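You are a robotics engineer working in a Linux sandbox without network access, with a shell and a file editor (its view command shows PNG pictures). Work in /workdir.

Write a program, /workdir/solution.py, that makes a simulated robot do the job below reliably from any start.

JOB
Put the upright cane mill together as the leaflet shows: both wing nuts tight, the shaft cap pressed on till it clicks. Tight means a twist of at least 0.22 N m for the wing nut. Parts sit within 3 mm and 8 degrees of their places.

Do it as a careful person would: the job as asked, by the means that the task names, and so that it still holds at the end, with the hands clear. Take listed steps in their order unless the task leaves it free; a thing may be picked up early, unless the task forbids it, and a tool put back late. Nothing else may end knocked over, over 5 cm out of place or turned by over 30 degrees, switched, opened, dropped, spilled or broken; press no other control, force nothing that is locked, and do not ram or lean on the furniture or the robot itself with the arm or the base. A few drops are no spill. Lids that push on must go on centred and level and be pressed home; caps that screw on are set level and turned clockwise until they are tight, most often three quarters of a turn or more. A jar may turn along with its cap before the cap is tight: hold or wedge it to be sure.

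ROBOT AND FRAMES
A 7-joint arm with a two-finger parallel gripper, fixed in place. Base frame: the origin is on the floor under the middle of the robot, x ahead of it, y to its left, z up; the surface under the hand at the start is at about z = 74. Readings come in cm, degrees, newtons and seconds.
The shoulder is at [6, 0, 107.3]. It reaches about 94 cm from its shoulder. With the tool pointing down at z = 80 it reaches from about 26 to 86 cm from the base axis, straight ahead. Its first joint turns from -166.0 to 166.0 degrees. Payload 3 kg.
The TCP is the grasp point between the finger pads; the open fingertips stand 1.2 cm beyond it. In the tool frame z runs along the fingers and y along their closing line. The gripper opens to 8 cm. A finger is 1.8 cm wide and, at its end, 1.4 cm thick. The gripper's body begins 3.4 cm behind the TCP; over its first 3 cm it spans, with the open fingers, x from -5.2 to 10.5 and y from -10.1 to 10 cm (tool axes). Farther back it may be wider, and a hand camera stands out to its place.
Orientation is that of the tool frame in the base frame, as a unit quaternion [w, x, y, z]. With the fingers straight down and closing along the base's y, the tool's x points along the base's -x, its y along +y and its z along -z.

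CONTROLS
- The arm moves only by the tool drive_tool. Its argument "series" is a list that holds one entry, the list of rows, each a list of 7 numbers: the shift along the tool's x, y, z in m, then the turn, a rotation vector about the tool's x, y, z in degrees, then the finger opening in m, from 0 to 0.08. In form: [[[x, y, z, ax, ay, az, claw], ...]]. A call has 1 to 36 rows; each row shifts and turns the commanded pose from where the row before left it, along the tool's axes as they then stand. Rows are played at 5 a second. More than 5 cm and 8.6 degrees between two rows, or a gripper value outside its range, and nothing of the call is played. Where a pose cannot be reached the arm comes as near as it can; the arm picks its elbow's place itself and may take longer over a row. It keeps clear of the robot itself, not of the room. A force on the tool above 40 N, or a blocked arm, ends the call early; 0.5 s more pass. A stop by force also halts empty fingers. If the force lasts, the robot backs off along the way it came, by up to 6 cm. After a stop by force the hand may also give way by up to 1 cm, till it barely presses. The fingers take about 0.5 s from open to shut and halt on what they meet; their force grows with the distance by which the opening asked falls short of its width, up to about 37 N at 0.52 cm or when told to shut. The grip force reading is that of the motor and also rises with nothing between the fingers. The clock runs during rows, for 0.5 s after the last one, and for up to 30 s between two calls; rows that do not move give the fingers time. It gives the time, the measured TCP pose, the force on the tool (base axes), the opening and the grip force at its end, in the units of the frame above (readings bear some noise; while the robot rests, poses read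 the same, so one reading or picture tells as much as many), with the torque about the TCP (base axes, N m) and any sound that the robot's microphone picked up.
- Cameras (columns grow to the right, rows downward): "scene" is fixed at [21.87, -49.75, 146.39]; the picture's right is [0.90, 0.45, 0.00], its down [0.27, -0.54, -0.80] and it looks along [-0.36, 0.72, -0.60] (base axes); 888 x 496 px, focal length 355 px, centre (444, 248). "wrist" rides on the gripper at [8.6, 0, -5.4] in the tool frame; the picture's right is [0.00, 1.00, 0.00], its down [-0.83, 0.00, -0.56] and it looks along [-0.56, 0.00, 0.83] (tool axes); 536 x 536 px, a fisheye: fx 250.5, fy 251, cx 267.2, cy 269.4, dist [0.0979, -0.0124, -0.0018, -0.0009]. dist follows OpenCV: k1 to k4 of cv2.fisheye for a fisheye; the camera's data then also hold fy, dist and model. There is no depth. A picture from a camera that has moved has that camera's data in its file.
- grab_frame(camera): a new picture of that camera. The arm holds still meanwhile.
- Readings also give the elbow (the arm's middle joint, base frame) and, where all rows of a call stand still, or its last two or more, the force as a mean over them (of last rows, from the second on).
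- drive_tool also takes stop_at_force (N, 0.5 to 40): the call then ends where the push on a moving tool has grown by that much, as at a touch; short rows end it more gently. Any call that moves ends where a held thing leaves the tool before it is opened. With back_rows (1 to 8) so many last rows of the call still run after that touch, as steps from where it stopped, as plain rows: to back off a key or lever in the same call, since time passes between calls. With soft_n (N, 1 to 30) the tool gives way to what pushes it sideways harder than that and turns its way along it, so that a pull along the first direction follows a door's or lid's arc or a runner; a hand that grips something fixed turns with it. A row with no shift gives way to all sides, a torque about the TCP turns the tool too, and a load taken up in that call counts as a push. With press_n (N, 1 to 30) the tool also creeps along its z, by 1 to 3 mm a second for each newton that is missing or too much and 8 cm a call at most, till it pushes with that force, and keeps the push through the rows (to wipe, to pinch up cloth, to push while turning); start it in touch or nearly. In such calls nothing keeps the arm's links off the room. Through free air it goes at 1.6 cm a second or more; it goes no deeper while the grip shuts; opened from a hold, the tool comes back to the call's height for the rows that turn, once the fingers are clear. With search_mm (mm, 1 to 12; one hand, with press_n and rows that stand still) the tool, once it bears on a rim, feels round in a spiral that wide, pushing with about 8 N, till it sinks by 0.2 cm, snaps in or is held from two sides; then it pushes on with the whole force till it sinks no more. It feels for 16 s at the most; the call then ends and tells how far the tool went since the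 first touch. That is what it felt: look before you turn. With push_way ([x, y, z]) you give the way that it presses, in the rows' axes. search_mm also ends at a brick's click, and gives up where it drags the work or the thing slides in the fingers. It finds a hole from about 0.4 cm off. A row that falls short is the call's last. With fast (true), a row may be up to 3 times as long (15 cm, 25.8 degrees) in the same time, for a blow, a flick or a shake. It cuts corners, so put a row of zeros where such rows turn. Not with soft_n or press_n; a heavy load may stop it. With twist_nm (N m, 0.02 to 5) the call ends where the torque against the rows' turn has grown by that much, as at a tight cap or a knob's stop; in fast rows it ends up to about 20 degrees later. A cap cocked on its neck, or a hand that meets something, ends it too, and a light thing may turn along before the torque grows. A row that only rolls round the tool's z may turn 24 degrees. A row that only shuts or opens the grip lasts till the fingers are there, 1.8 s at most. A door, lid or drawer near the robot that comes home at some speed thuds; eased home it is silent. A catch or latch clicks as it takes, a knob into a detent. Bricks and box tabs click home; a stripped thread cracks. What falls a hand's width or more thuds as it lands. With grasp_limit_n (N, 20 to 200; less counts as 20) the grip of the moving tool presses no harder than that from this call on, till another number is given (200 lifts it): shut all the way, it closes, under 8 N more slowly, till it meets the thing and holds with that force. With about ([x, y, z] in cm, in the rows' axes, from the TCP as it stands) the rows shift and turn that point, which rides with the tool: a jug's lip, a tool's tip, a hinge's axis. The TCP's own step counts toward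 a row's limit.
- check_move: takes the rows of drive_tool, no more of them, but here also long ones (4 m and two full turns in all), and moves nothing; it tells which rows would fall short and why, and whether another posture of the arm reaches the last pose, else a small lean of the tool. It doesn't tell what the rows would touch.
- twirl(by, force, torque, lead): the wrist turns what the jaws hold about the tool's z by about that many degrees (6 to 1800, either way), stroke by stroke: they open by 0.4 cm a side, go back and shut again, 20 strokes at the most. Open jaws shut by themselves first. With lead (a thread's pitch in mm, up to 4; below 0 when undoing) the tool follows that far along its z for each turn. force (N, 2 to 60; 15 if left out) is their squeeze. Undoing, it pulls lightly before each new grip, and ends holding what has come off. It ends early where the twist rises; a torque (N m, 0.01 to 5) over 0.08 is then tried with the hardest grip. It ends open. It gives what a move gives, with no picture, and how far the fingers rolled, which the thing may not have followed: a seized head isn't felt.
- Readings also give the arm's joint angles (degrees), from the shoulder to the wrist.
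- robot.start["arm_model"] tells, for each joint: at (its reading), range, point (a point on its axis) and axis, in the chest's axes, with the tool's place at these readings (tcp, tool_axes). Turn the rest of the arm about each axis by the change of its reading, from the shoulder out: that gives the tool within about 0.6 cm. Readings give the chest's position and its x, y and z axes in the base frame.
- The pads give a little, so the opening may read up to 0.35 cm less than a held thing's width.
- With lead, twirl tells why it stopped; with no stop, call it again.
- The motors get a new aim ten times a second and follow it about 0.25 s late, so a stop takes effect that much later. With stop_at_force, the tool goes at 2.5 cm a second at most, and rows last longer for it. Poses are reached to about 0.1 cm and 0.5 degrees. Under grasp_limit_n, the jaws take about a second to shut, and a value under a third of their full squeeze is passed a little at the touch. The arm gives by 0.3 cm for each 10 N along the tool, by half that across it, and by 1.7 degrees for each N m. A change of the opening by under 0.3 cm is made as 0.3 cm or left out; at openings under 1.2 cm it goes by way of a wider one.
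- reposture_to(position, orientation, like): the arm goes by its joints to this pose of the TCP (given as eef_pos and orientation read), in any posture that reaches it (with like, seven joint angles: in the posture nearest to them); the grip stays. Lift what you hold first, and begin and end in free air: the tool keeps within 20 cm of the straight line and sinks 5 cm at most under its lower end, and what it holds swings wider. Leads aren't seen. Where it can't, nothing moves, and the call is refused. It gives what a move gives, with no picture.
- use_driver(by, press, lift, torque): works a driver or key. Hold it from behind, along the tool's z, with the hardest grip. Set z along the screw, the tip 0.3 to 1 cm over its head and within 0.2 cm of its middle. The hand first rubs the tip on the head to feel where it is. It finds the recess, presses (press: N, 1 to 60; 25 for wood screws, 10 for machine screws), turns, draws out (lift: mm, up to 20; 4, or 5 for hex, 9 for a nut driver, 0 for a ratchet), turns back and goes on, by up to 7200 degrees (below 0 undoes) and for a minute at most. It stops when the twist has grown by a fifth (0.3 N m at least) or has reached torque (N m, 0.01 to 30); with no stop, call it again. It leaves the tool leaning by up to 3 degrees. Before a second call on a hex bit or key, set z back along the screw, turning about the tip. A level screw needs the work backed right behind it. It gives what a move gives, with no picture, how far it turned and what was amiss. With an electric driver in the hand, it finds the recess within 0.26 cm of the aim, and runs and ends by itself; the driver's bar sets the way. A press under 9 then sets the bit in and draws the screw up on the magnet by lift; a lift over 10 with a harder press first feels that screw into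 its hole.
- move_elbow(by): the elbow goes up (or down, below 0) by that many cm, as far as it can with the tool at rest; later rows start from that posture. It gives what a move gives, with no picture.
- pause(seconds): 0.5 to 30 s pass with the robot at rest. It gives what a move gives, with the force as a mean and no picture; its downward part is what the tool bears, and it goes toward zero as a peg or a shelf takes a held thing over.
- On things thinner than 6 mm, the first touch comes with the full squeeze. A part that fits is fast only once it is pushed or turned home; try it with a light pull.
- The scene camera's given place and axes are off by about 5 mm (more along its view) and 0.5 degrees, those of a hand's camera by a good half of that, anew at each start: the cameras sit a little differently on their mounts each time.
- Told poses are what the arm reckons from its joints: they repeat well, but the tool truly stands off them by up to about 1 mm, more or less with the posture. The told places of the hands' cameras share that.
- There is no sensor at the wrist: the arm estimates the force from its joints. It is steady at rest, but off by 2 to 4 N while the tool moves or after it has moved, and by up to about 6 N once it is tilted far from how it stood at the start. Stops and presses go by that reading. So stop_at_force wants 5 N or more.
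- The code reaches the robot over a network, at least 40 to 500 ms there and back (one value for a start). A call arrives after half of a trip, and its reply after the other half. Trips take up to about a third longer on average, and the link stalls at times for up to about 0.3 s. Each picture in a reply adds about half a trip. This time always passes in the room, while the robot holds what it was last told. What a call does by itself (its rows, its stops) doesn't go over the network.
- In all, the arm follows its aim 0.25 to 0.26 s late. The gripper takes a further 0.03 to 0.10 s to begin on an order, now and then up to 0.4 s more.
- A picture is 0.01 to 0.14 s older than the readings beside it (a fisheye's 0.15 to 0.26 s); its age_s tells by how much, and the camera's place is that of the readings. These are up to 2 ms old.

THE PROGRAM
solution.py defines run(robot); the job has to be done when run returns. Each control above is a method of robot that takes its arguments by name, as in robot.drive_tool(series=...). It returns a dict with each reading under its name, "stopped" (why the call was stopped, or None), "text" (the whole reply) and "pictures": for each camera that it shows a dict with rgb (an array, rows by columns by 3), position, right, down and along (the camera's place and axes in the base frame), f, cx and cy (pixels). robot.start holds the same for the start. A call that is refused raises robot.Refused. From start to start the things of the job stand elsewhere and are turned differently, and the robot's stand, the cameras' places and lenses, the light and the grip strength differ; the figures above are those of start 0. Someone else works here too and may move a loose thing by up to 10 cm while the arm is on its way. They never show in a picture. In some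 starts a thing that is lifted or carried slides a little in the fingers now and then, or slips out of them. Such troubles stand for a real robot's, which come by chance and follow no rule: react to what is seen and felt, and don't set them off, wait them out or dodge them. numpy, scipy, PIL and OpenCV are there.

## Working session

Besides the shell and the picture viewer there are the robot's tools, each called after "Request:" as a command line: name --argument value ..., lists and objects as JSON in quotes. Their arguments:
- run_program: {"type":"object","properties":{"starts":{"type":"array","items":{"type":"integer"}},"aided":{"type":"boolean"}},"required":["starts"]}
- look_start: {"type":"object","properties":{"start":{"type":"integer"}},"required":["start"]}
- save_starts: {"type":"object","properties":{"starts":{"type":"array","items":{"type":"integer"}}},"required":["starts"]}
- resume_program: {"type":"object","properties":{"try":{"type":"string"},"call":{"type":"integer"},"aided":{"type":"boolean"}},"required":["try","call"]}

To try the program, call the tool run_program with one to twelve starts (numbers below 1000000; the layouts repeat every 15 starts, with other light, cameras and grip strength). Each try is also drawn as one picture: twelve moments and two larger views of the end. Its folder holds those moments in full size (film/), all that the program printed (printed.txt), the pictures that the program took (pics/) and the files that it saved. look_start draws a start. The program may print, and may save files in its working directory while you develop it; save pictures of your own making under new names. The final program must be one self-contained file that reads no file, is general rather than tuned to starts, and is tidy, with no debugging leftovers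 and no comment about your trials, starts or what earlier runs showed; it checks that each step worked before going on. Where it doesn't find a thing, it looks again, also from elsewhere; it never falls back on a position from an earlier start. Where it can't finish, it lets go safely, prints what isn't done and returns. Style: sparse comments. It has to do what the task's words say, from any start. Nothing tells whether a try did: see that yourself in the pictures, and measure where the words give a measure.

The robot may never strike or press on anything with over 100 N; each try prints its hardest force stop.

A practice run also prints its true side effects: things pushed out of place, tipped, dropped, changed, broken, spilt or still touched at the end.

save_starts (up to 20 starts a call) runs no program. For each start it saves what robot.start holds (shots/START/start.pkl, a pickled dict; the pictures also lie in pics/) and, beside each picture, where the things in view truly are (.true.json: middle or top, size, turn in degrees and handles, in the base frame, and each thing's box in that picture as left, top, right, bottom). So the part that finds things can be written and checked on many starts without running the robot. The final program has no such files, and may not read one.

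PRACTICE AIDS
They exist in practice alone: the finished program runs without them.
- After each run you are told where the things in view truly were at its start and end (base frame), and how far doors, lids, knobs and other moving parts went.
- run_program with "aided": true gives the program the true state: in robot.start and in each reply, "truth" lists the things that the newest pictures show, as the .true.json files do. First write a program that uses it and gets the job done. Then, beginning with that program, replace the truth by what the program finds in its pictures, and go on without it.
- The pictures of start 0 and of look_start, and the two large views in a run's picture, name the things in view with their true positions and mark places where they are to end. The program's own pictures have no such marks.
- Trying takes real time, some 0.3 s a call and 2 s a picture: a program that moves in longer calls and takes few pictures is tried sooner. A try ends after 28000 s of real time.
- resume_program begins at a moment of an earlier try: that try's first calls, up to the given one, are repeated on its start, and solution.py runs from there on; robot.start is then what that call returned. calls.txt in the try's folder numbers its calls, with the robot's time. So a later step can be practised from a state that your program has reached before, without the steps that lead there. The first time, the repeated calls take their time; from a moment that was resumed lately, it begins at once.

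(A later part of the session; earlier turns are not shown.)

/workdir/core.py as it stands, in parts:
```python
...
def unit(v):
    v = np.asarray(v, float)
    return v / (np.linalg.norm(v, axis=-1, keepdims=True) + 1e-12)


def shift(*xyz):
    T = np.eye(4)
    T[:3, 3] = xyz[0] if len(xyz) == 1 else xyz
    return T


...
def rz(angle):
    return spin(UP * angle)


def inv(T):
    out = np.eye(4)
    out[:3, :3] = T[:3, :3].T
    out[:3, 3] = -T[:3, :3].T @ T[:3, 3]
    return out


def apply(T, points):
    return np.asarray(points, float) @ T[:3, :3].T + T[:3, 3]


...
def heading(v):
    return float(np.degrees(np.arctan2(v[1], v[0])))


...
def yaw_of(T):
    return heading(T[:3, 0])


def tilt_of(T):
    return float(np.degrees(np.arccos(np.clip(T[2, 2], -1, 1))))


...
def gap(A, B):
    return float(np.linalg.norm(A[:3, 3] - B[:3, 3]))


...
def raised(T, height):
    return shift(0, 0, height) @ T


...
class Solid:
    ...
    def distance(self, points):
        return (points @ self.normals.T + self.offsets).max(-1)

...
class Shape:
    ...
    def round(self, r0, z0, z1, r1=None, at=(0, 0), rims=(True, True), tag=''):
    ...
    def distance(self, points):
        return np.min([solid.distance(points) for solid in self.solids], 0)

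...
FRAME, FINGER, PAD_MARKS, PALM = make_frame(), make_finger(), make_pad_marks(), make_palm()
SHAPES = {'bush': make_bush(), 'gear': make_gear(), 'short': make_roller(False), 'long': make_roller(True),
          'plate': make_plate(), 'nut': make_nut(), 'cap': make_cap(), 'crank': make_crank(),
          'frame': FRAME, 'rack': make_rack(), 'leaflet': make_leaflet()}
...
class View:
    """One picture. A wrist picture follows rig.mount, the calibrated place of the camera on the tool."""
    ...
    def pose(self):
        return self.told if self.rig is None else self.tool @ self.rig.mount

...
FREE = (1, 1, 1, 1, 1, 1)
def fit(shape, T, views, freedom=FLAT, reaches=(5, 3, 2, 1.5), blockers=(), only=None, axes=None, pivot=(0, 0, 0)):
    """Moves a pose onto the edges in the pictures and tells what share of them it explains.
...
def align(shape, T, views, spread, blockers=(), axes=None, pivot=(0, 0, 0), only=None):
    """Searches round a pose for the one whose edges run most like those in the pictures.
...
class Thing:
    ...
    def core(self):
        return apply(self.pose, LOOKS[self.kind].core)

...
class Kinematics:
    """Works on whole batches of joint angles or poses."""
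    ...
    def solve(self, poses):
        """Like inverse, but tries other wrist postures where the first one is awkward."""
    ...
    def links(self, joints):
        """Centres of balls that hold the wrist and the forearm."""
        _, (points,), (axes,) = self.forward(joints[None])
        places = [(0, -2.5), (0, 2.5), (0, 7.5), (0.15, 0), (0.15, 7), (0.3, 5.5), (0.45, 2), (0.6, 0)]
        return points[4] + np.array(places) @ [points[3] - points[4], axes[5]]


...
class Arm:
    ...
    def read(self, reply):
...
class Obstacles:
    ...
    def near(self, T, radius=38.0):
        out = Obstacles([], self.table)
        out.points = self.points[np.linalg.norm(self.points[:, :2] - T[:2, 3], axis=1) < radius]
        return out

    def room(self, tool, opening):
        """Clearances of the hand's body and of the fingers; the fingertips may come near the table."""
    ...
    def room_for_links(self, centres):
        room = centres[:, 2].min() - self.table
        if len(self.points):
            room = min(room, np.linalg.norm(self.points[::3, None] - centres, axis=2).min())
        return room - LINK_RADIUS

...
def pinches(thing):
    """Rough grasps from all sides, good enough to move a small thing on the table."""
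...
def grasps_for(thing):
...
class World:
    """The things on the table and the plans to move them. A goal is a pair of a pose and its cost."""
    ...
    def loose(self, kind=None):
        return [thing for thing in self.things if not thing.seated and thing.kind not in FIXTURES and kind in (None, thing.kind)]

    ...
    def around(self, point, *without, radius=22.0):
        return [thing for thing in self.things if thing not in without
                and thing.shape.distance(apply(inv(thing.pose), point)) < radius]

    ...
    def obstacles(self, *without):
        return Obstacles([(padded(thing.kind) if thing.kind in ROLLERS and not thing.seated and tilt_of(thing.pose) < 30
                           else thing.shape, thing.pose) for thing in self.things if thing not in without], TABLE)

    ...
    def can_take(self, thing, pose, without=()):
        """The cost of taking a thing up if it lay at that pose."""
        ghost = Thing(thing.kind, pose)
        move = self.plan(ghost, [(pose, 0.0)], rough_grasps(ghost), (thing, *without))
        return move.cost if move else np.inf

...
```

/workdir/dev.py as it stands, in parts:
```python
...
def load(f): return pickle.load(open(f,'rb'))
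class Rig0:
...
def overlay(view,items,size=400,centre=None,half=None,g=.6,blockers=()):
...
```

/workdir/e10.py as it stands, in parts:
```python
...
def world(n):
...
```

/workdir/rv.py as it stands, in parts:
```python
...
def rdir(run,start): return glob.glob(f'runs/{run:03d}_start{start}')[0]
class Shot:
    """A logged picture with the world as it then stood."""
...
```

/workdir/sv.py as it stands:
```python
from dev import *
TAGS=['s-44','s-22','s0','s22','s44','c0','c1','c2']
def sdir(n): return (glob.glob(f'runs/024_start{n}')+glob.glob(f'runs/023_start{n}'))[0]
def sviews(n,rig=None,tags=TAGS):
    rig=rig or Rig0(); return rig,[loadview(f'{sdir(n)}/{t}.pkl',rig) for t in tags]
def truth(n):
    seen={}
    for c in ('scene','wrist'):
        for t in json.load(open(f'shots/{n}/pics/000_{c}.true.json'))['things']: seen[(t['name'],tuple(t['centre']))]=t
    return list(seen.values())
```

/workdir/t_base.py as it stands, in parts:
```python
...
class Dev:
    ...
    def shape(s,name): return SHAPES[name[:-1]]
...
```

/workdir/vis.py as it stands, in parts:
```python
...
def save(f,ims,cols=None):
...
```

```bash
cd /workdir && grep -v "travel \[" runs/029_start33/log.txt | cut -c1-170 | sed -n '/mount gear/,$p' | sed -n '17,60p'; echo ======; grep -v "travel \[" runs/029_start32/log.txt | cut -c1-170 | tail -n +21 | grep -v "seen\|close\|plan cost\|aim " | sed -n '13,90p'
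```

```text
 419   in hand [0. 0. 0.] [-0.04  1.05 -0.2 ] 0.41/0.41 w 2.57 view 45
 419   aim short [0.04 0.14] dz 0.01 share 0.56
 430   lowered [-0.06 -0.05  0.03] F [ 0.6 -0.8 -0.9] 
 434   confirm [-0.05  0.01  0.  ] -0.4 0.41 dz 0.04 0.41 view 46
 434 mount gear from [75.  12.2 75.1]
 442   seen gear moved [ 0.04 -0.02  0.  ] turn [ 0.    0.   51.53] share 0.64 colour 0.98
 448   seen gear moved [0.01 0.02 0.  ] turn [0.   0.   0.05] share 0.62 colour 0.99
 448   plan cost 0.1 tilt 0>0 [ 10.  51.  -0.  88.  -0.  41. -63.]
 452   close [0.01 0.   0.  ] [0.   0.   0.01] 0.59 view 49
 456   grip 2.96 for 2.60 off [-0.04  0.03 -0.06]
 457 TROUBLE the fingers missed the gear | None
 460 mount gear from [75.  12.2 75.1]
 464   seen gear moved [ 0.01 -0.01  0.  ] turn [ 0.    0.   -0.02] share 0.62 colour 0.99
 464   plan cost 0.1 tilt 0>0 [ 10.  51.  -0.  88.  -0.  41. -63.]
 469   close [-0.    0.01  0.  ] [ 0.    0.   -0.06] 0.59 view 51
 473   grip 2.96 for 2.60 off [-0.    0.01 -0.03]
 474 TROUBLE the fingers missed the gear | None
 476 mount gear from [75.  12.2 75.1]
 480   seen gear moved [ 0.04 -0.01  0.  ] turn [0.   0.   0.02] share 0.61 colour 0.99
 480   plan cost 0.1 tilt 0>0 [ 10.  51.  -0.  87.  -0.  41. -63.]
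 485   close [-0.    0.01  0.  ] [ 0.    0.   -0.04] 0.59 view 53
 489   grip 2.96 for 2.60 off [0.02 0.06 0.02]
 490 TROUBLE the fingers missed the gear | None
 493 mount gear from [75.1 12.2 75.1]
 500   seen gear moved [ 0.   -0.04  0.  ] turn [0.   0.   0.01] share 0.63 colour 0.99
 500   plan cost 0.1 tilt 0>0 [ 10.  51.  -0.  88.  -0.  41. -63.]
 504   close [0.   0.01 0.  ] [ 0.    0.   -0.01] 0.60 view 55
 510   grip 2.96 for 2.60 off [-0.07  0.    0.08]
 511 TROUBLE the fingers missed the gear | None
 514 mount gear from [75.1 12.1 75.1]
 521   seen gear moved [0.   0.01 0.  ] turn [0.   0.   0.02] share 0.60 colour 1.00
 521   plan cost 0.1 tilt 0>0 [ 10.  51.  -0.  88.  -0.  41. -63.]
 525   close [ 0. -0.  0.] [ 0.    0.   -0.03] 0.58 view 57
 529   grip 2.96 for 2.60 off [ 0.04 -0.03  0.03]
 530 TROUBLE the fingers missed the gear | None
 532 mount gear from [75.1 12.2 75.1]
 539   seen gear moved [0.   0.02 0.  ] turn [0.   0.   0.11] share 0.63 colour 0.99
 539   plan cost 0.1 tilt 0>0 [ 10.  51.  -0.  87.  -0.  41. -63.]
 543   close [-0. -0.  0.] [ 0.    0.   -0.02] 0.59 view 59
 547   grip 2.96 for 2.60 off [ 0.01 -0.02  0.04]
 548 TROUBLE the fingers missed the gear | None
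 551 mount gear from [75.1 12.2 75.1]
 558   seen gear moved [-0.01 -0.01  0.  ] turn [ 0.  0. -0.] share 0.61 colour 1.00
 558   plan cost 0.1 tilt 0>0 [ 10.  51.  -0.  88.  -0.  41. -63.]
======
 231   lowered [0.02 0.01 0.01] F [1.1 2.5 2.1] 
 234   confirm [0.01 0.03 0.  ] 0.0 0.60 dz 0.03 0.61 view 21
 234 mount bush from [ 23.3 -52.4  75.3]
 256   grip 2.83 for 2.96 off [-0.02  0.01  0.01]
 264   in hand [ 0.07  0.   -0.  ] [ 0.   -2.79 -0.  ] 0.38/0.38 w 2.83 view 24
 270   lowered [ 0.07  0.02 -0.01] F [ 1.6 -0.6  1.9] 
 274   confirm [-0.02 -0.01  0.  ] 0.0 0.39 dz 0.04 0.41 view 25
 274 fetch gear from [ 69.1 -40.5  75.1]
 297   grip 2.97 for 2.60 off [-0.01  0.01  0.03]
 299 TROUBLE the fingers missed the gear | None
 301 fetch gear from [ 69.1 -40.5  75.1]
 313   grip 2.97 for 2.60 off [-0.01  0.04  0.  ]
 314 TROUBLE the fingers missed the gear | None
 316 fetch gear from [ 69.1 -40.5  75.1]
 330   grip 2.97 for 2.60 off [ 0.   -0.01  0.02]
 331 TROUBLE the fingers missed the gear | None
 334 fetch nut from [ 53.6 -59.1  74.7]
 357   grip 1.44 for 3.32 off [0.16 0.11 0.42]
 365   lowered [0.05 0.01 0.02] F [0.4 2.1 4.3] 
 368 looking for the nut near [ 48.3 -55.7  74.7]
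 381   16.0 (array([ 47.5, -55.3,  74.7]), 117, np.float32(1.32))
 393   16.0 (array([ 47.5, -55.3,  74.7]), 117, np.float32(1.31))
 393 fetch short from [ 86.2 -26.9  79. ]
 439   grip 1.57 for 1.55 off [-0.05 -0.02 -0.02]
 449   in hand [ 0.1  0.  -0. ] [ 0.12 -0.49  0.61] 0.54/0.54 w 1.57 view 41
 453   lowered [ 0.01 -0.04  0.15] F [ 0.5 -0.7  2.5] 
 456 mount long from [ 79.1 -29.4  76.4]
 508   grip 4.83 for 4.86 off [-0.02  0.05 -0.02]
 518   in hand [ 0.1   0.01 -0.05] [-0.04 -0.22 -0.12] 0.44/0.44 w 4.83 view 46
 525   lowered [ 0.02 -0.03  0.14] F [1.2 1.  3.9] 
 530   confirm [ 0.02 -0.08  0.  ] -0.5 0.31 dz 0.42 0.36 view 47
 530 mount long from [ 60.8 -33.9  83.4]
 549   grip 1.08 for 1.10 off [ 0.04 -0.01  0.01]
 553   in hand [-0.05 -0.   -0.05] [0.04 0.33 0.89] 0.43/0.46 w 1.08 view 50
 558   lowered [0.02 0.15 0.03] F [0.8 0.2 0.4] 
 561   confirm [-0.05  0.07  0.  ] -0.7 0.44 dz -0.01 0.37 view 51
 561 mount short from [63.8 -0.5 78.9]
 583   grip 1.57 for 1.55 off [ 0.   -0.04 -0.07]
 592   in hand [-0.01 -0.02 -0.06] [0.49 1.53 0.  ] 0.53/0.56 w 1.57 view 55
 601   lowered [ 0.   -0.02  0.3 ] F [-1.6  0.4  4.5] 
 601   stuck view 56
 618   felt: the tool went since the first touch: [-0.07, -0.02, -0.13]
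 620   lowered [-0.06  0.02  0.16] F [ 2.1  1.7 -4.1] stopped in row 1: the force on the tool changed by as much a
 623   confirm [-0.08  0.02  0.  ] -0.6 0.53 dz 0.08 0.48 view 57
 623 mount short from [ 55.4 -12.4  78.9]
 643   grip 1.57 for 1.55 off [-0.01 -0.01  0.  ]
 650   in hand [-0.04 -0.01 -0.05] [0.13 0.86 0.61] 0.48/0.49 w 1.57 view 60
 660   lowered [ 0.04 -0.02 -0.01] F [-1.7  1.4 -1.9] 
 663   confirm [ 0.04 -0.02  0.  ] -0.8 0.44 dz 0.14 0.46 view 61
 663 drag gear from [ 69.1 -40.5  75.1]
 683 TROUBLE there is no way to get at the gear | None
 687 mount gear from [ 40.6 -42.3  75.1]
 717   grip 2.59 for 2.60 off [-0.02  0.02  0.  ]
 725   in hand [ 0.03 -0.    0.03] [ 0.06 -0.13 -0.07] 0.50/0.52 w 2.59 view 65
 732   lowered [ 0.01 -0.04  0.01] F [ 0.5 -0.1 -0.3] 
 736   confirm [-0.01 -0.01  0.  ] 0.1 0.37 dz 0.04 0.37 view 66
 736 mount gear from [ 35.8 -61.9  75.1]
 754   grip 2.59 for 2.60 off [ 0.04 -0.02  0.01]
 762   in hand [-0.08  0.    0.02] [-0.    1.25 -0.34] 0.31/0.31 w 2.59 view 70
 769   lowered [0.03 0.04 0.02] F [ 1.7  2.1 -0.6] 
 772   confirm [-0.    0.01 -0.  ] -0.9 0.32 dz -0.00 0.32 view 71
 772 drag gear from [ 69.1 -40.6  75.1]
 786    ! stopped in row 22: the force on the tool passed its limit at 40 N (the readings are from after the stop); the commanded pose is now the measured one [] [ 69.06 
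 786 TROUBLE stopped on the way: stopped in row 22: the force on the tool passed its limit at 40 N (the readings are from after the stop); the commanded pose is now the m
 788 drag gear from [ 69.1 -40.6  75.1]
 800    ! stopped in row 8: the force on the tool passed its limit at 40 N (the readings are from after the stop); the commanded pose is now the measured one [] [ 69.06 -
 800 TROUBLE stopped on the way: stopped in row 8: the force on the tool passed its limit at 40 N (the readings are from after the stop); the commanded pose is now the me
 802 drag gear from [ 69.1 -40.6  75.1]
 813    ! stopped in row 7: the force on the tool passed its limit at 44 N (the readings are from after the stop); the commanded pose is now the measured one [] [ 69.13 -
 813 TROUBLE stopped on the way: stopped in row 7: the force on the tool passed its limit at 44 N (the readings are from after the stop); the commanded pose is now the me
 816 drag gear from [ 69.1 -40.6  75.1]
 825    ! stopped in row 8: the force on the tool passed its limit at 55 N (the readings are from after the stop); the commanded pose is now the measured one [] [ 69.18 -
 825 TROUBLE stopped on the way: stopped in row 8: the force on the tool passed its limit at 55 N (the readings are from after the stop); the commanded pose is now the me
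 827 drag gear from [ 69.1 -40.6  75.1]
 837    ! stopped in row 6: the force on the tool passed its limit at 44 N (the readings are from after the stop); the commanded pose is now the measured one [] [ 69.34 -
 837 TROUBLE stopped on the way: stopped in row 6: the force on the tool passed its limit at 44 N (the readings are from after the stop); the commanded pose is now the me
 839 drag gear from [ 69.1 -40.6  75.1]
 848    ! stopped in row 6: the force on the tool passed its limit at 43 N (the readings are from after the stop); the commanded pose is now the measured one [] [ 69.23 -
```

```bash
cd /workdir && grep -B3 -A1 "passed its limit" runs/029_start32/log.txt | sed 's/(the readings.*measured one//' | cut -c1-170 | head -12; echo =====; sed 's/(the readings.*measured one//;s/; the commanded pose is now the measured one//g' runs/029_start38/log.txt | grep -v "travel \[" | cut -c1-170 | tail -n +21 | grep -v "seen\|close\|aim \|stroke" | grep -n "drag\|fetch\|TROUBLE\|!\|press\|looking\|16.0\|32.0\|mount" | head -75
```

```text
 769   lowered [0.03 0.04 0.02] F [ 1.7  2.1 -0.6] 
 772   confirm [-0.    0.01 -0.  ] -0.9 0.32 dz -0.00 0.32 view 71
 772 drag gear from [ 69.1 -40.6  75.1]
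 786    ! stopped in row 22: the force on the tool passed its limit at 40 N  [] [ 69.06 -40.32  89.03] [ 0.3  0.2 -1. ] 1.36
 786 TROUBLE stopped on the way: stopped in row 22: the force on the tool passed its limit at 40 N 
 788 drag gear from [ 69.1 -40.6  75.1]
 800    ! stopped in row 8: the force on the tool passed its limit at 40 N  [] [ 69.06 -40.36  85.86] [ 1.6  0.4 -6. ] 1.36
 800 TROUBLE stopped on the way: stopped in row 8: the force on the tool passed its limit at 40 N 
 802 drag gear from [ 69.1 -40.6  75.1]
 813    ! stopped in row 7: the force on the tool passed its limit at 44 N  [] [ 69.13 -40.31  85.78] [ 0.   1.5 -2.6] 1.36
 813 TROUBLE stopped on the way: stopped in row 7: the force on the tool passed its limit at 44 N 
 816 drag gear from [ 69.1 -40.6  75.1]
=====
6: 242 mount bush from [ 58.1 -14.8  75.3]
12: 279 mount bush from [ 48.  -33.1  75.3]
18: 325 drag nut from [68.7  9.9 74.7]
19: 346 looking for the nut near [68.2 10.  74.7]
20: 366   16.0 (array([68.7, 10. , 74.7]), 117, np.float32(1.36))
21: 375 looking for the nut near [68.2  9.6 74.7]
22: 395   16.0 (array([68.7, 10. , 74.7]), 117, np.float32(1.28))
23: 408   16.0 (array([68.7, 10. , 74.7]), 117, np.float32(1.37))
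24: 418 looking for the nut near [68.2  9.7 74.7]
25: 438   16.0 (array([68.7, 10. , 74.7]), 117, np.float32(1.3))
26: 454   16.0 (array([68.7, 10. , 74.7]), 117, np.float32(1.38))
27: 462 looking for the nut near [68.2  9.8 74.7]
28: 482   16.0 (array([68.7, 10. , 74.7]), 117, np.float32(1.32))
29: 496   16.0 (array([68.7, 10. , 74.7]), 117, np.float32(1.42))
30: 506 looking for the nut near [68.   9.9 74.7]
31: 525   16.0 (array([68.7, 10. , 74.7]), 117, np.float32(1.3))
32: 539   16.0 (array([68.7, 10. , 74.7]), 117, np.float32(1.34))
33: 548 looking for the nut near [68.2 10.  74.7]
34: 568   16.0 (array([68.7,  9.9, 74.7]), 117, np.float32(1.3))
35: 582   16.0 (array([68.7, 10. , 74.7]), 117, np.float32(1.33))
36: 591 looking for the nut near [68.2  9.6 74.7]
37: 610   16.0 (array([68.7, 10. , 74.7]), 117, np.float32(1.29))
38: 623   16.0 (array([68.7, 10. , 74.7]), 117, np.float32(1.38))
39: 623 TROUBLE the nut does not hold still in the pictures | None
40: 628 drag nut from [68.7 10.  74.7]
41: 646 looking for the nut near [68.2  9.9 74.7]
42: 666   16.0 (array([68.7, 10. , 74.7]), 117, np.float32(1.27))
43: 680   16.0 (array([68.7, 10. , 74.7]), 117, np.float32(1.37))
44: 688 looking for the nut near [68.3  9.8 74.7]
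45: 707   16.0 (array([68.7, 10. , 74.7]), 117, np.float32(1.35))
46: 721   16.0 (array([68.7, 10. , 74.7]), 117, np.float32(1.39))
47: 729 looking for the nut near [68.3  9.8 74.7]
48: 749   16.0 (array([68.7, 10. , 74.7]), 117, np.float32(1.29))
49: 763   16.0 (array([68.7, 10. , 74.7]), 117, np.float32(1.42))
50: 773 looking for the nut near [68.2  9.8 74.7]
51: 793   16.0 (array([68.7, 10. , 74.7]), 117, np.float32(1.3))
52: 807   16.0 (array([68.7, 10. , 74.7]), 117, np.float32(1.39))
53: 816 looking for the nut near [68.2 10.  74.7]
54: 836   16.0 (array([68.7, 10. , 74.7]), 117, np.float32(1.3))
55: 850   16.0 (array([68.7, 10. , 74.7]), 117, np.float32(1.36))
56: 859 looking for the nut near [68.3  9.8 74.7]
57: 879   16.0 (array([68.7, 10. , 74.7]), 117, np.float32(1.28))
58: 894   16.0 (array([68.7, 10. , 74.7]), 117, np.float32(1.36))
59: 902 looking for the nut near [68.2 10.3 74.7]
60: 921   16.0 (array([55.9,  2.5, 74.7]), 117, np.float32(1.34))
61: 934   16.0 (array([68.7, 10. , 74.7]), 117, np.float32(1.21))
62: 950   32.0 (array([68.7, 10. , 74.7]), 117, np.float32(1.36))
63: 950 TROUBLE the nut does not hold still in the pictures | None
64: 957 drag nut from [68.7 10.  74.7]
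65: 978 looking for the nut near [68.2 10.2 74.7]
66: 996   16.0 (array([55.8,  2.7, 74.7]), 117, np.float32(1.24))
67:1007   16.0 (array([68.7, 10. , 74.7]), 117, np.float32(1.2))
68:1021   32.0 (array([68.7, 10. , 74.7]), 117, np.float32(1.33))
69:1034 looking for the nut near [68.2  9.8 74.7]
70:1054   16.0 (array([68.7, 10. , 74.7]), 117, np.float32(1.3))
71:1069   16.0 (array([68.7, 10. , 74.7]), 117, np.float32(1.37))
72:1078 looking for the nut near [68.1 10.1 74.7]
73:1098   16.0 (array([68.7, 10. , 74.7]), 117, np.float32(1.26))
74:1113   16.0 (array([68.7, 10. , 74.7]), 117, np.float32(1.38))
75:1123 looking for the nut near [68.1 10.1 74.7]
76:1145   16.0 (array([68.7, 10. , 74.7]), 117, np.float32(1.31))
77:1163   16.0 (array([68.7, 10. , 74.7]), 117, np.float32(1.41))
78:1172 looking for the nut near [68.2  9.7 74.7]
79:1192   16.0 (array([68.7, 10. , 74.7]), 117, np.float32(1.25))
80:1206   16.0 (array([68.7, 10. , 74.7]), 117, np.float32(1.34))
81:1216 looking for the nut near [68.1 10.3 74.7]
82:1235   16.0 (array([68.7, 10. , 74.7]), 117, np.float32(1.29))
83:1251   16.0 (array([68.7, 10. , 74.7]), 117, np.float32(1.37))
84:1260 looking for the nut near [68.2 10.  74.7]
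85:1280   16.0 (array([68.7, 10. , 74.7]), 117, np.float32(1.22))
86:1294   16.0 (array([68.7, 10. , 74.7]), 117, np.float32(1.35))
87:1294 TROUBLE the nut does not hold still in the pictures | None
88:1300 mount long from [39.7 19.  78.9]
94:1332 mount short from [76.4 34.  78.9]
100:1368 mount short from [72.7 19.8 78.9]
```

```bash
cd /workdir && cat > e20.py <<'EOF'
from rv import *
import re
for d in sorted(glob.glob('runs/027*')+glob.glob('runs/029*')):
    if not glob.glob(d+'/film.png'): continue
    L=open(d+'/log.txt').read().split('\n'); out=[]
    for f in sorted(glob.glob(d+'/v*.pkl')):
        p=load(f)
        if p['held'] and p['things'][p['held'][0]][0]=='gear':
            g=inv(p['held'][1]); out.append('%d:%.2f(p%d)'%(round(heading(g[:3,1]))%180,p['grip'],180-tilt_of(g)))
    print(d,out)
EOF
python3 e20.py
```

```text
runs/027_start15 ['0:2.57(p40)', '0:2.59(p0)', '60:2.59(p10)']
runs/027_start20 ['0:2.57(p39)', '0:2.57(p0)', '60:2.57(p20)']
runs/027_start24 []
runs/027_start26 ['0:2.57(p40)', '0:2.58(p0)', '60:2.57(p19)']
runs/029_start31 ['0:2.58(p39)', '60:2.58(p10)', '60:2.58(p0)']
runs/029_start32 ['0:2.59(p39)', '0:2.59(p0)']
runs/029_start33 ['0:2.57(p40)', '0:2.57(p0)']
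runs/029_start38 ['0:2.56(p39)', '60:2.56(p10)', '30:2.95(p9)']
runs/029_start43 ['0:2.59(p40)', '0:2.59(p0)', '60:2.59(p0)']
```

```bash
cd /workdir && cat > e21.py <<'EOF'
from rv import *
d=rdir(29,43); ims=[]
for n in (27,28,30,31,90,91,92,93,94):
    s=Shot(d,n); nuts=[t for t in s.world.things if t.kind=='nut' and not t.seated]
    c=np.array([65.2,-28.8,74.7]) if n<92 else nuts[0].core
    im=overlay(s.view,[(t.shape,t.pose) for t in nuts] if n>=90 else [],330,centre=c,half=45 if n<90 else 60,g=.9); cv2.putText(im,'v%d'%n,(4,16),0,.5,(255,255,0),1); ims.append(im)
save('v/a.png',ims,3)
EOF
rm -f v/a.png; python3 e21.py
```

```text
(no output)
```

View /workdir/v/a.png

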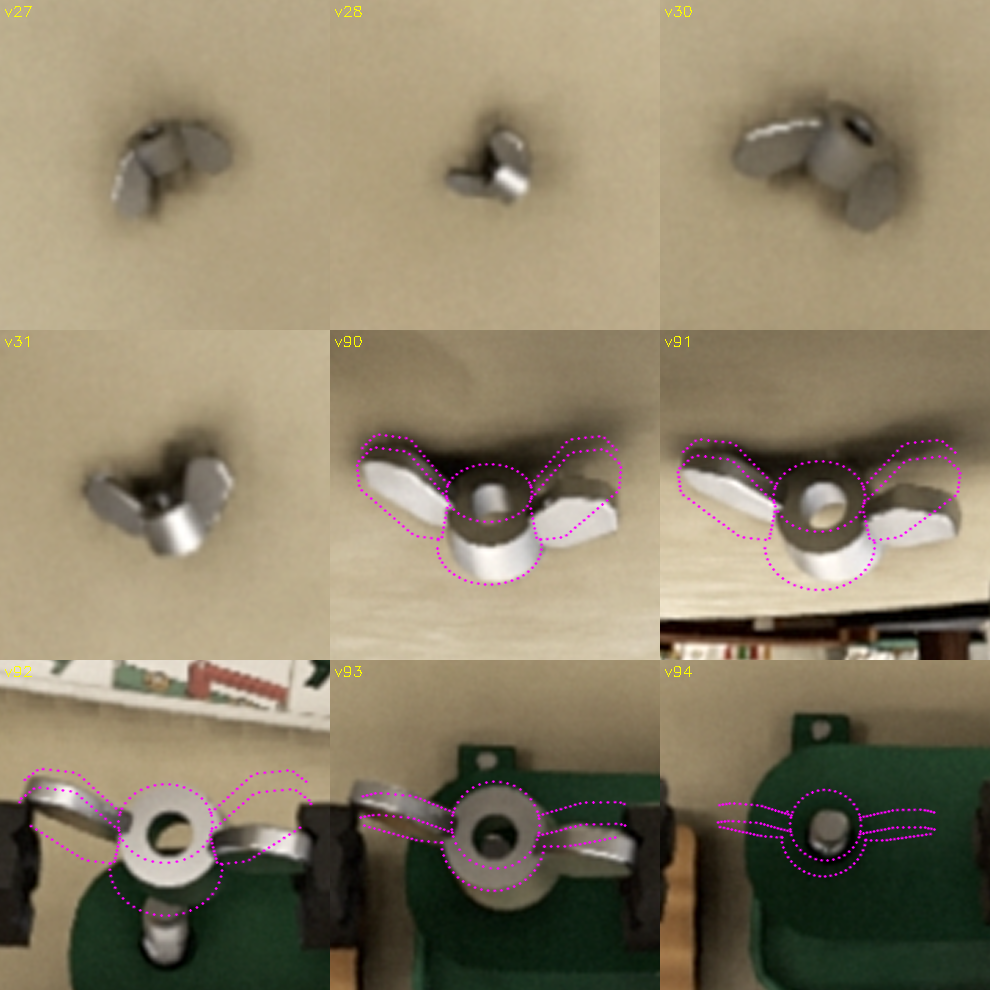

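```bash
cd /workdir && export OMP_NUM_THREADS=1 OPENBLAS_NUM_THREADS=1; cat > e21.py <<'EOF'
from rv import *
d=rdir(29,43); S=[Shot(d,n) for n in (27,28,29,30,31,90,91)]; vs=[s.view for s in S]
t=[t for t in S[5].world.things if t.kind=='nut' and not t.seated][0]; T=t.pose
for k in range(3):
    T=align(t.shape,T,vs,(.2,.2,.2,12,12,12),pivot=(0,0,1.2))
    T,sh=fit(t.shape,T,vs,FREE,(3,2,1.5),pivot=(0,0,1.2))
    print(T[2,:3],tilt_of(T),apply(T,[0,0,1.2]),sh,apply(T,t.shape.points)[:,2].min(), np.degrees(np.arcsin(T[2,0])))
ims=[overlay(v,[(t.shape,T)],300,half=40,g=.9) for v in vs]
save('v/a.png',ims,4)
EOF
rm -f v/a.png; python3 e21.py
cat > replay.py <<'EOF'
from rv import *
import resource,time
class Replay(Job):
    """Replays the pictures of a logged try, in order."""
    def __init__(s,d):
        n=int(d.split('start')[1]); s.d=d; s.k=0; W=load(d+'/world.pkl'); s.W=W
        s.kin=Kinematics(load(f'shots/{n%15}/start.pkl')); s.kin.__dict__.update(W['kin']); s.world=World(s.kin); s.held=None
        s.arm=Rig0(); s.arm.told_mount=W['told_mount']; s.arm.mount=W['told_mount'].copy(); s.arm.average_mount=lambda:None
    def next(s):
        s.k+=1; p=load(f'{s.d}/v{s.k:03d}.pkl'); v=View(p,s.arm,p['grip']); v.n=s.k; return v
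    def find_bearing(s): return s.W['bearing']
    def sweep(s): return [s.next() for _ in range(7)]
    def inspect(s,point,count=2,lowest=15): return [s.next() for _ in range(count)]
    def note(s,t): print(t)
if __name__=='__main__':
    import sys,cProfile,pstats
    cv2.setNumThreads(1)
    j=Replay(rdir(*map(int,sys.argv[1:3]))); print('base MB',resource.getrusage(0).ru_maxrss//1024, 'cpu',time.process_time())
    pr=cProfile.Profile(); pr.runcall(j.take_stock)
    print('views',j.k,'MB',resource.getrusage(0).ru_maxrss//1024,'cpu',time.process_time())
    pstats.Stats(pr).sort_stats('cumtime').print_stats(22)
EOF
python3 replay.py 29 31 | cut -c1-130 | grep -v "^$"
```

```text
[-0.226  0.965 -0.133] 97.62580409755667 [ 65.187 -28.7    74.84 ] 0.47105241855153335 74.06929421395179 -13.066917301074072
[-0.226  0.965 -0.132] 97.60053919027419 [ 65.187 -28.7    74.839] 0.47128793525907264 74.06847472338126 -13.067030406021816
[-0.226  0.965 -0.132] 97.59097566510992 [ 65.187 -28.701  74.84 ] 0.47155750617223 74.06857581508544 -13.064742588288269
base MB 86 cpu 0.319773489
views 14 MB 565 cpu 61.406132782
         25054582 function calls (25053384 primitive calls) in 61.123 seconds
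   Ordered by: cumulative time
   List reduced from 395 to 22 due to restriction <22>
   ncalls  tottime  percall  cumtime  percall filename:lineno(function)
        1    0.002    0.002   61.124   61.124 /workdir/core.py:1659(take_stock)
       12    0.022    0.002   42.733    3.561 /workdir/core.py:923(search)
       58    0.008    0.000   40.529    0.699 /workdir/core.py:904(explain)
     7843    0.276    0.000   33.551    0.004 /workdir/core.py:516(visible_edges)
     9331    0.736    0.000   27.804    0.003 /workdir/core.py:494(sees)
   129329    0.613    0.000   27.211    0.000 /workdir/core.py:195(hides)
   649016   10.826    0.000   26.539    0.000 /workdir/core.py:125(hides)
      371    0.273    0.001   22.848    0.062 /workdir/core.py:562(fit)
        9    0.011    0.001   17.501    1.945 /workdir/core.py:1700(make_sure)
       18    0.001    0.000   12.267    0.681 /workdir/core.py:802(refit)
  2877437   11.909    0.000   11.909    0.000 {method 'reduce' of 'numpy.ufunc' objects}
      347    0.022    0.000   10.431    0.030 /workdir/core.py:545(edge_share)
       18    0.312    0.017   10.040    0.558 /workdir/core.py:592(align)
      139    0.001    0.000    9.084    0.065 /workdir/core.py:796(longness)
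      228    0.148    0.001    8.452    0.037 /workdir/core.py:889(guess)
     1368    0.126    0.000    8.265    0.006 /workdir/core.py:880(match)
    43089    4.257    0.000    7.439    0.000 /workdir/core.py:461(project)
     7843    1.242    0.000    7.138    0.001 /workdir/core.py:216(contour)
     1935    7.136    0.004    7.136    0.004 {built-in method numpy._core._multiarray_umath.c_einsum}
  1325310    0.446    0.000    7.012    0.000 {method 'sum' of 'numpy.ndarray' objects}
```

View /workdir/v/a.png

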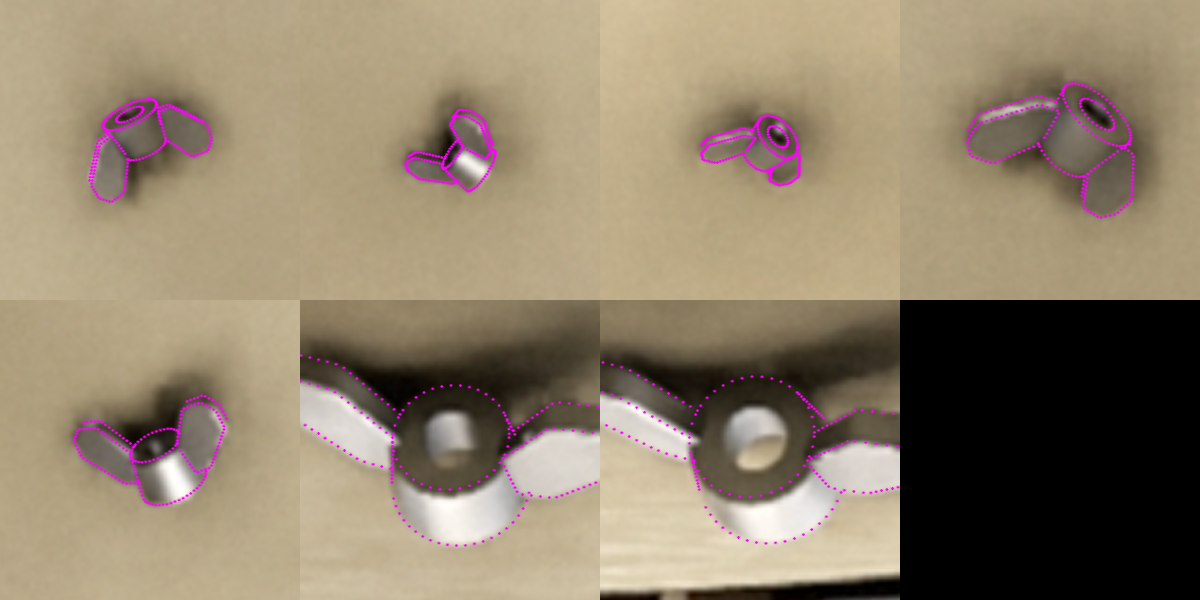

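```bash
cd /workdir && export OMP_NUM_THREADS=1 OPENBLAS_NUM_THREADS=1; cat > e21.py <<'EOF'
from rv import *
ims=[]
d=rdir(29,38); N=len(glob.glob(d+'/v*.pkl'))
c=np.array([55.9,2.5,74.7]); k=0
for n in range(100,125):
    s=Shot(d,n)
    if not [t for t in s.world.things if t.kind=='nut' and abs(t.core[1]-10)<1] and k<4:
        k+=1; im=overlay(s.view,[],300,centre=c,half=70,g=.8); cv2.putText(im,'v%d'%n,(4,16),0,.5,(255,255,0),1); ims.append(im)
d=rdir(29,31); c=np.array([55.9,20.7,75.2])
for n in (108,109,110,111):
    s=Shot(d,n); im=overlay(s.view,[(SHAPES['nut'],shift(55.9,20.7,74)@rz(122))] if n>109 else [],300,centre=c,half=45,g=.9); cv2.putText(im,'v%d'%n,(4,16),0,.5,(255,255,0),1); ims.append(im)
save('v/a.png',ims,4)
EOF
rm -f v/a.png; python3 e21.py; python3 -c "
import pickle; s=pickle.load(open('shots/0/start.pkl','rb')); print(s['arm_model']['range'])"; sed 's/(the readings.*measured one//;s/; the commanded pose is now the measured one//g' runs/029_start38/log.txt | grep -v "travel \[" | cut -c1-150 | sed -n '/1368 mount short/,$p' | grep "drag\|fetch\|TROUBLE\|!\|press\|mount\|stuck\|felt" | head -40
```

```text
[[-164.0, 164.0], [-99.0, 99.0], [-164.0, 164.0], [6.0, 174.0], [-164.0, 164.0], [-33.0, 179.0], [-209.0, 119.0]]
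1368 mount short from [72.7 19.8 78.9]
1404   stuck view 179
1422   felt: the tool went since the first touch: [-0.02, 0.06, -0.12]
1427 drag nut from [68.7 10.  74.7]
1462 TROUBLE the hand met something on its way down | None
1464 drag nut from [68.6 10.  74.7]
1488 TROUBLE the hand met something on its way down | stopped in row 2: the force on the tool changed by as much as was asked; the commanded pose now 
1490 drag nut from [68.6 10.  74.7]
1516 TROUBLE the hand met something on its way down | None
1519 mount gear from [59.  -6.5 75.1]
1564 mount gear from [ 48.9 -11.   75.1]
1595 mount gear from [68.3 -4.9 75.1]
1632 drag nut from [68.7 10.  74.7]
1652    ! stopped in row 27: the held thing left the tool ['heard: thud'] [ 67.35  10.83 101.41] [0.1 1.5 0.8] 0.0
1652 TROUBLE stopped on the way: stopped in row 27: the held thing left the tool | stopped in row 27: the held thing left the tool
1655 drag nut from [68.7 10.  74.7]
1683 TROUBLE the hand met something on its way down | None
1685 drag nut from [68.6 10.  74.7]
1705 TROUBLE the hand met something on its way down | None
1707 mount plate from [48.6  8.8 74.7]
1730    ! stopped in row 1: the force on the tool passed its limit at 40 N  [] [48.61  6.67 75.81] [ 2.7 -0.3 -0.3] 4.58
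1749 mount bush from [ 41.  -23.5  75.3]
1792 mount bush from [ 48.7 -19.1  75.3]
1833 mount bush from [40.7  0.5 75.3]
1864 fetch nut from [ 79.1 -11.5  74.7]
1894 mount nut from [ 69.4 -13.7  74.7]
2069   stroke 80 sum 2222 w 1.48 M [0.03 0.03 0.07] was -0.16 F [ 1.5  0.2 -0.4] stopped in row 5: the torque grew by the amount asked; the commanded 
2077   stroke 17 sum 2239 w 1.53 M [-0.1  -0.11  0.26] was 0.15 F [-0.2 -0.9  1.5] stopped in row 3: the torque grew by the amount asked; the commande
2080   stroke 10 sum 2249 w 1.53 M [ 0.25 -0.02  0.3 ] was 0.0 F [ 0.4 -1.5  0.9] stopped in row 2: the torque grew by the amount asked; the commanded
2085   stroke 9 sum 2258 w 1.53 M [ 0.09  0.1  -0.08] was 0.14 F [1.  0.5 0.7] stopped in row 2: the torque grew by the amount asked; the commanded p
2093   stroke 13 sum 2271 w 1.59 M [-0.1   0.18  0.37] was -0.14 F [ 0.5 -0.3 -0.4] stopped in row 3: the torque grew by the amount asked; the command
2097 drag nut from [68.6 10.  74.7]
2125   pressed [68.55 10.71 77.26] F [-2.2  2.9  9.3] way [4.66 1.91 0.  ]
2128   dragged [73.21 12.47 76.18] F [-0.4  0.7  1. ] None
2171 drag nut from [83.5  6.5 74.7]
2240 TROUBLE the nut does not hold still in the pictures | None
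2243 drag nut from [84.9  7.5 74.7]
2267 TROUBLE the hand met something on its way down | stopped in row 2: the force on the tool changed by as much as was asked; the commanded pose now 
2269 drag nut from [85.6  6.8 74.7]
2285 TROUBLE the hand met something on its way down | stopped in row 2: the force on the tool changed by as much as was asked; the commanded pose now 
```

View /workdir/v/a.png

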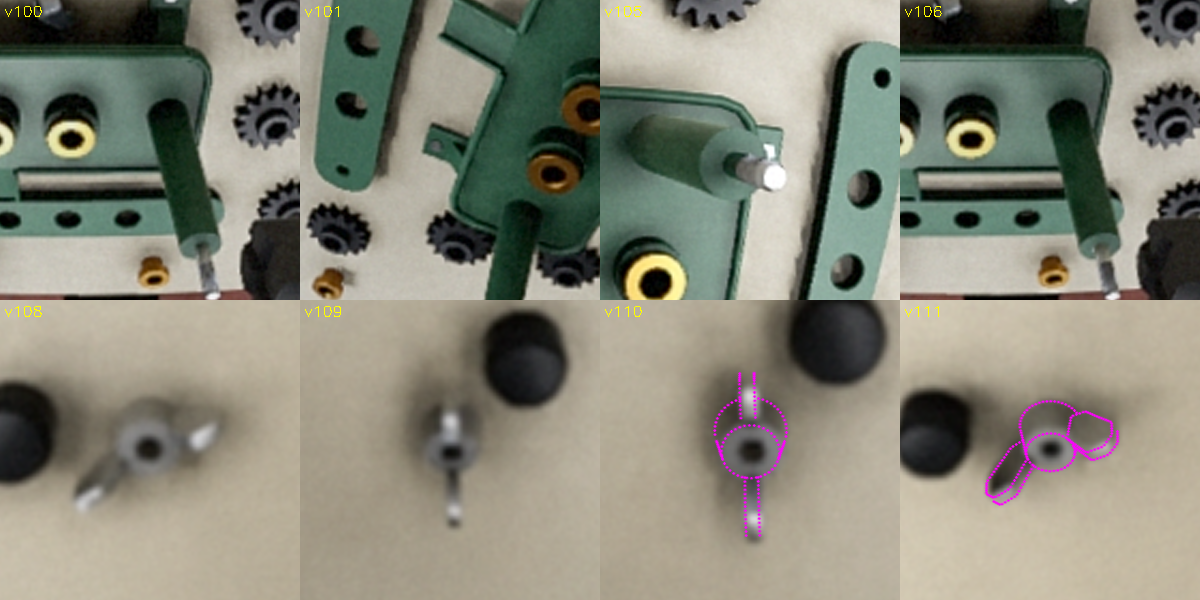

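```bash
cd /workdir && export OMP_NUM_THREADS=1 OPENBLAS_NUM_THREADS=1; sed 's/(the readings.*measured one//;s/; the commanded pose is now the measured one//g' runs/029_start38/log.txt | cut -c1-150 | sed -n '/1707 mount plate/,/1749 mount/p'; grep -n "^ *[0-9]* .*17[23][0-9]\.[0-9]" runs/029_start38/calls.txt | head -12; cat > e18.py <<'EOF'
from e10 import *
w=world(8); L=min(w.loose('nut'),key=lambda t:gap(t.pose,w.frame))
for t in w.around(L.core,L,radius=15): print(t.kind,apply(inv(w.frame),t.core).round(1))
print(apply(inv(w.frame),L.core),heading(L.pose[:3,2])-yaw_of(w.frame), FRAME.distance(apply(inv(w.frame)@L.pose,L.shape.points)).min())
gs=grasps_for(L)+pinches(L); T=np.array([L.pose@g.tool for g in gs]); j,s=w.kin.solve(T); ob=w.obstacles(L)
for g,Ti,si,ji in zip(gs,T,s,j):
    r=np.min([ob.near(Ti).room(raised(Ti,h),g.opening) for h in (0,1.5,3,5,8)],0); r0=ob.near(Ti).room(Ti,g.opening); l=ob.near(Ti).room_for_links(w.kin.links(ji))
    if np.isfinite(si) and l>-0.5 and r0[0]>-.3 and r0[1]>-.2: print('     ',round(180-tilt_of(Ti)),round(heading(Ti[:3,1])-yaw_of(w.frame))%360,round(g.cost,1),round(si,1),np.round(r0,1),np.round(r,1),round(l,1))
d=rdir(29,38) if 0 else None
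EOF
python3 e18.py; cat > e21.py <<'EOF'
from rv import *
d=rdir(29,38); ims=[]
for n in range(14,34):
    s=Shot(d,n); dist=np.linalg.norm(s.view.eye-[68.7,10,74.7])
    if dist<24 and len(ims)<3: ims.append(overlay(s.view,[(t.shape,t.pose) for t in s.world.things if t.kind in('nut',)],400,centre=np.array([68.7,10,74.7]),half=110,g=.8))
save('v/a.png',ims,3)
EOF
rm -f v/a.png; python3 e21.py
```

```text
1707 mount plate from [48.6  8.8 74.7]
1720     travel [ 40.  10. -33. 147.  51.  33.  52.] for [  7.   8.   0. 148.  44.  29.  56.] off 0.04 0.2 
1720   seen plate moved [-0.04  0.04  0.  ] turn [ 0.    0.   -0.01] share 0.70 colour 0.87
1720   plan cost 3.7 tilt 20>20 [ -2.  24.  11. 143.  56.  19.  42.]
1726   close [-0.    0.01  0.  ] [ 0.    0.   -0.02] 0.66 view 202
1730    ! stopped in row 1: the force on the tool passed its limit at 40 N  [] [48.61  6.67 75.81] [ 2.7 -0.3 -0.3] 4.58
1730   grip 4.58 for 4.64 off [0.03 0.03 0.24]
1740     travel [ 48.  16. -29. 112. -12.  61. -64.] for [ 21.  15.  -0. 111. -20.  63. -58.] off 0.18 0.2 
1740   in hand [-0.11  0.    0.11] [ 0.   -3.04  0.01] 0.75/0.76 w 4.59 view 203
1746   lowered [-0.03  0.   -0.08] F [ 0.8 -0.7 -3.4] 
1749   confirm [-0.02 -0.05 -0.  ] 0.1 0.61 dz -0.09 0.60 view 204
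1749 mount bush from [ 41.  -23.5  75.3]
552:552 1720.0 s drive_tool
553:553 1720.2 s grab_frame
554:554 1722.4 s drive_tool
555:555 1726.3 s drive_tool
556:556 1726.5 s grab_frame
557:557 1727.9 s drive_tool
558:558 1729.6 s drive_tool
559:559 1731.4 s drive_tool
560:560 1739.5 s drive_tool
frame [0. 0. 3.]
gear [20.5 -2.9  1.1]
gear [18.9  6.3  1.1]
short [-5.9 10.8  4.9]
short [-20.1  14.5   4.9]
[3.961 6.688 0.696] 6.9944189120341065 -0.40808630869423845
      0 195 0.9 0.0 [ 0.5 -0.1] [ 0.5 -0.1] -0.0
      0 15 0.9 0.0 [ 0.5 -0.1] [ 0.5 -0.1] -0.0
```

View /workdir/v/a.png

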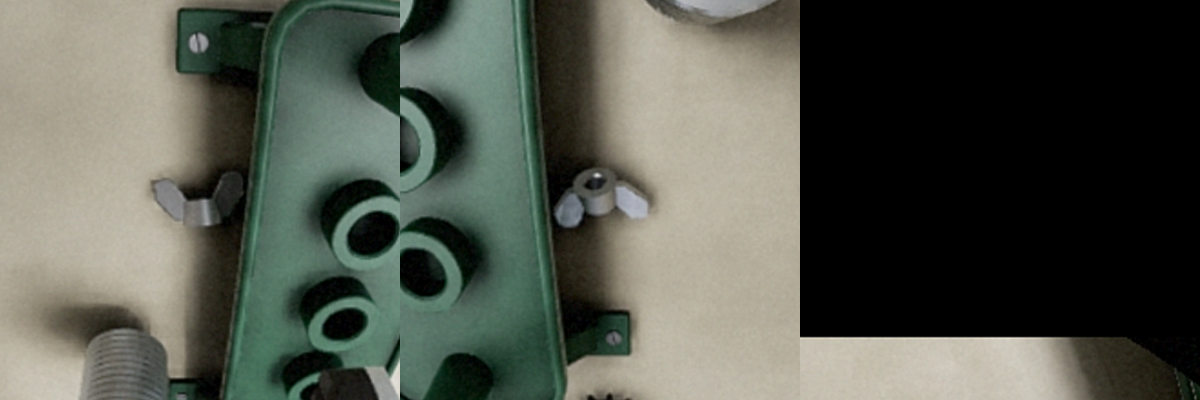

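```bash
cd /workdir && export OMP_NUM_THREADS=1 OPENBLAS_NUM_THREADS=1; cat > e18.py <<'EOF'
from e10 import *
ims=[]
def draw(w,size=520,span=64):
    im=np.full((size,size,3),255,np.uint8); F=inv(w.frame); k=size/span
    px=lambda p:(np.c_[p[:,0]*k+size/2,size/2-p[:,1]*k]).astype(np.int32)
    for t in sorted(w.things,key=lambda t:t.kind!='frame'):
        col={'frame':(90,170,90),'bush':(220,160,0),'gear':(40,40,40),'plate':(0,110,0),'crank':(220,0,0),'rack':(200,170,130),'leaflet':(200,200,255)}.get(t.kind,(130,130,150))
        for s in t.shape.solids:
            P=apply(F@t.pose,s.corners); cv2.fillConvexPoly(im,cv2.convexHull(px(P)),col if P[:,2].max()<14 or t.kind!='frame' else (0,60,0))
    sh=unit(apply(F,w.kin.shoulder)*[1,1,0])*20; cv2.arrowedLine(im,tuple(px(sh[None])[0]),tuple(px(sh[None]*1.4)[0]),(255,0,0),2)
    return im
if __name__=='__main__':
  for n in (7,14,8):
    w=world(n); ims.append(draw(w))
    for t in w.loose():
        if FRAME.distance(apply(inv(w.frame),t.core))<8:
            c=w.can_take(t,t.pose); print(n,t.kind,apply(inv(w.frame),t.core).round(1),round(c,1),[(o.kind,round(w.can_take(t,t.pose,(o,)),1)) for o in w.around(t.core,t,radius=12) if c>5])
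  save('v/a.png',ims,3)
EOF
rm -f v/a.png; python3 e18.py
```

```text
7 bush [ 13.7 -11.3   1.3] 0.4 []
7 bush [ 4.1 -6.3  1.3] inf [('frame', np.float64(0.4)), ('plate', inf), ('bush', inf), ('short', inf)]
7 short [-4.5 -9.7  4.9] 0.2 []
7 nut [17.3  6.4  0.7] 1.9 []
14 gear [14.3 14.3  1.1] 0.0 []
14 bush [16.9  7.2  1.3] 0.4 []
14 short [ -5.5 -12.8   4.9] 0.2 []
14 long [-16.6  -1.    5.4] 0.8 []
14 nut [-2.8 14.4  0.7] 1.9 []
8 plate [  5.1 -13.3   0.7] 2.7 []
8 gear [20.5 -2.9  1.1] 0.0 []
8 gear [18.9  6.3  1.1] 0.4 []
8 short [-5.9 10.8  4.9] 0.2 []
8 nut [4.  6.7 0.7] inf [('frame', np.float64(1.0)), ('gear', inf), ('short', np.float64(1.9))]
```

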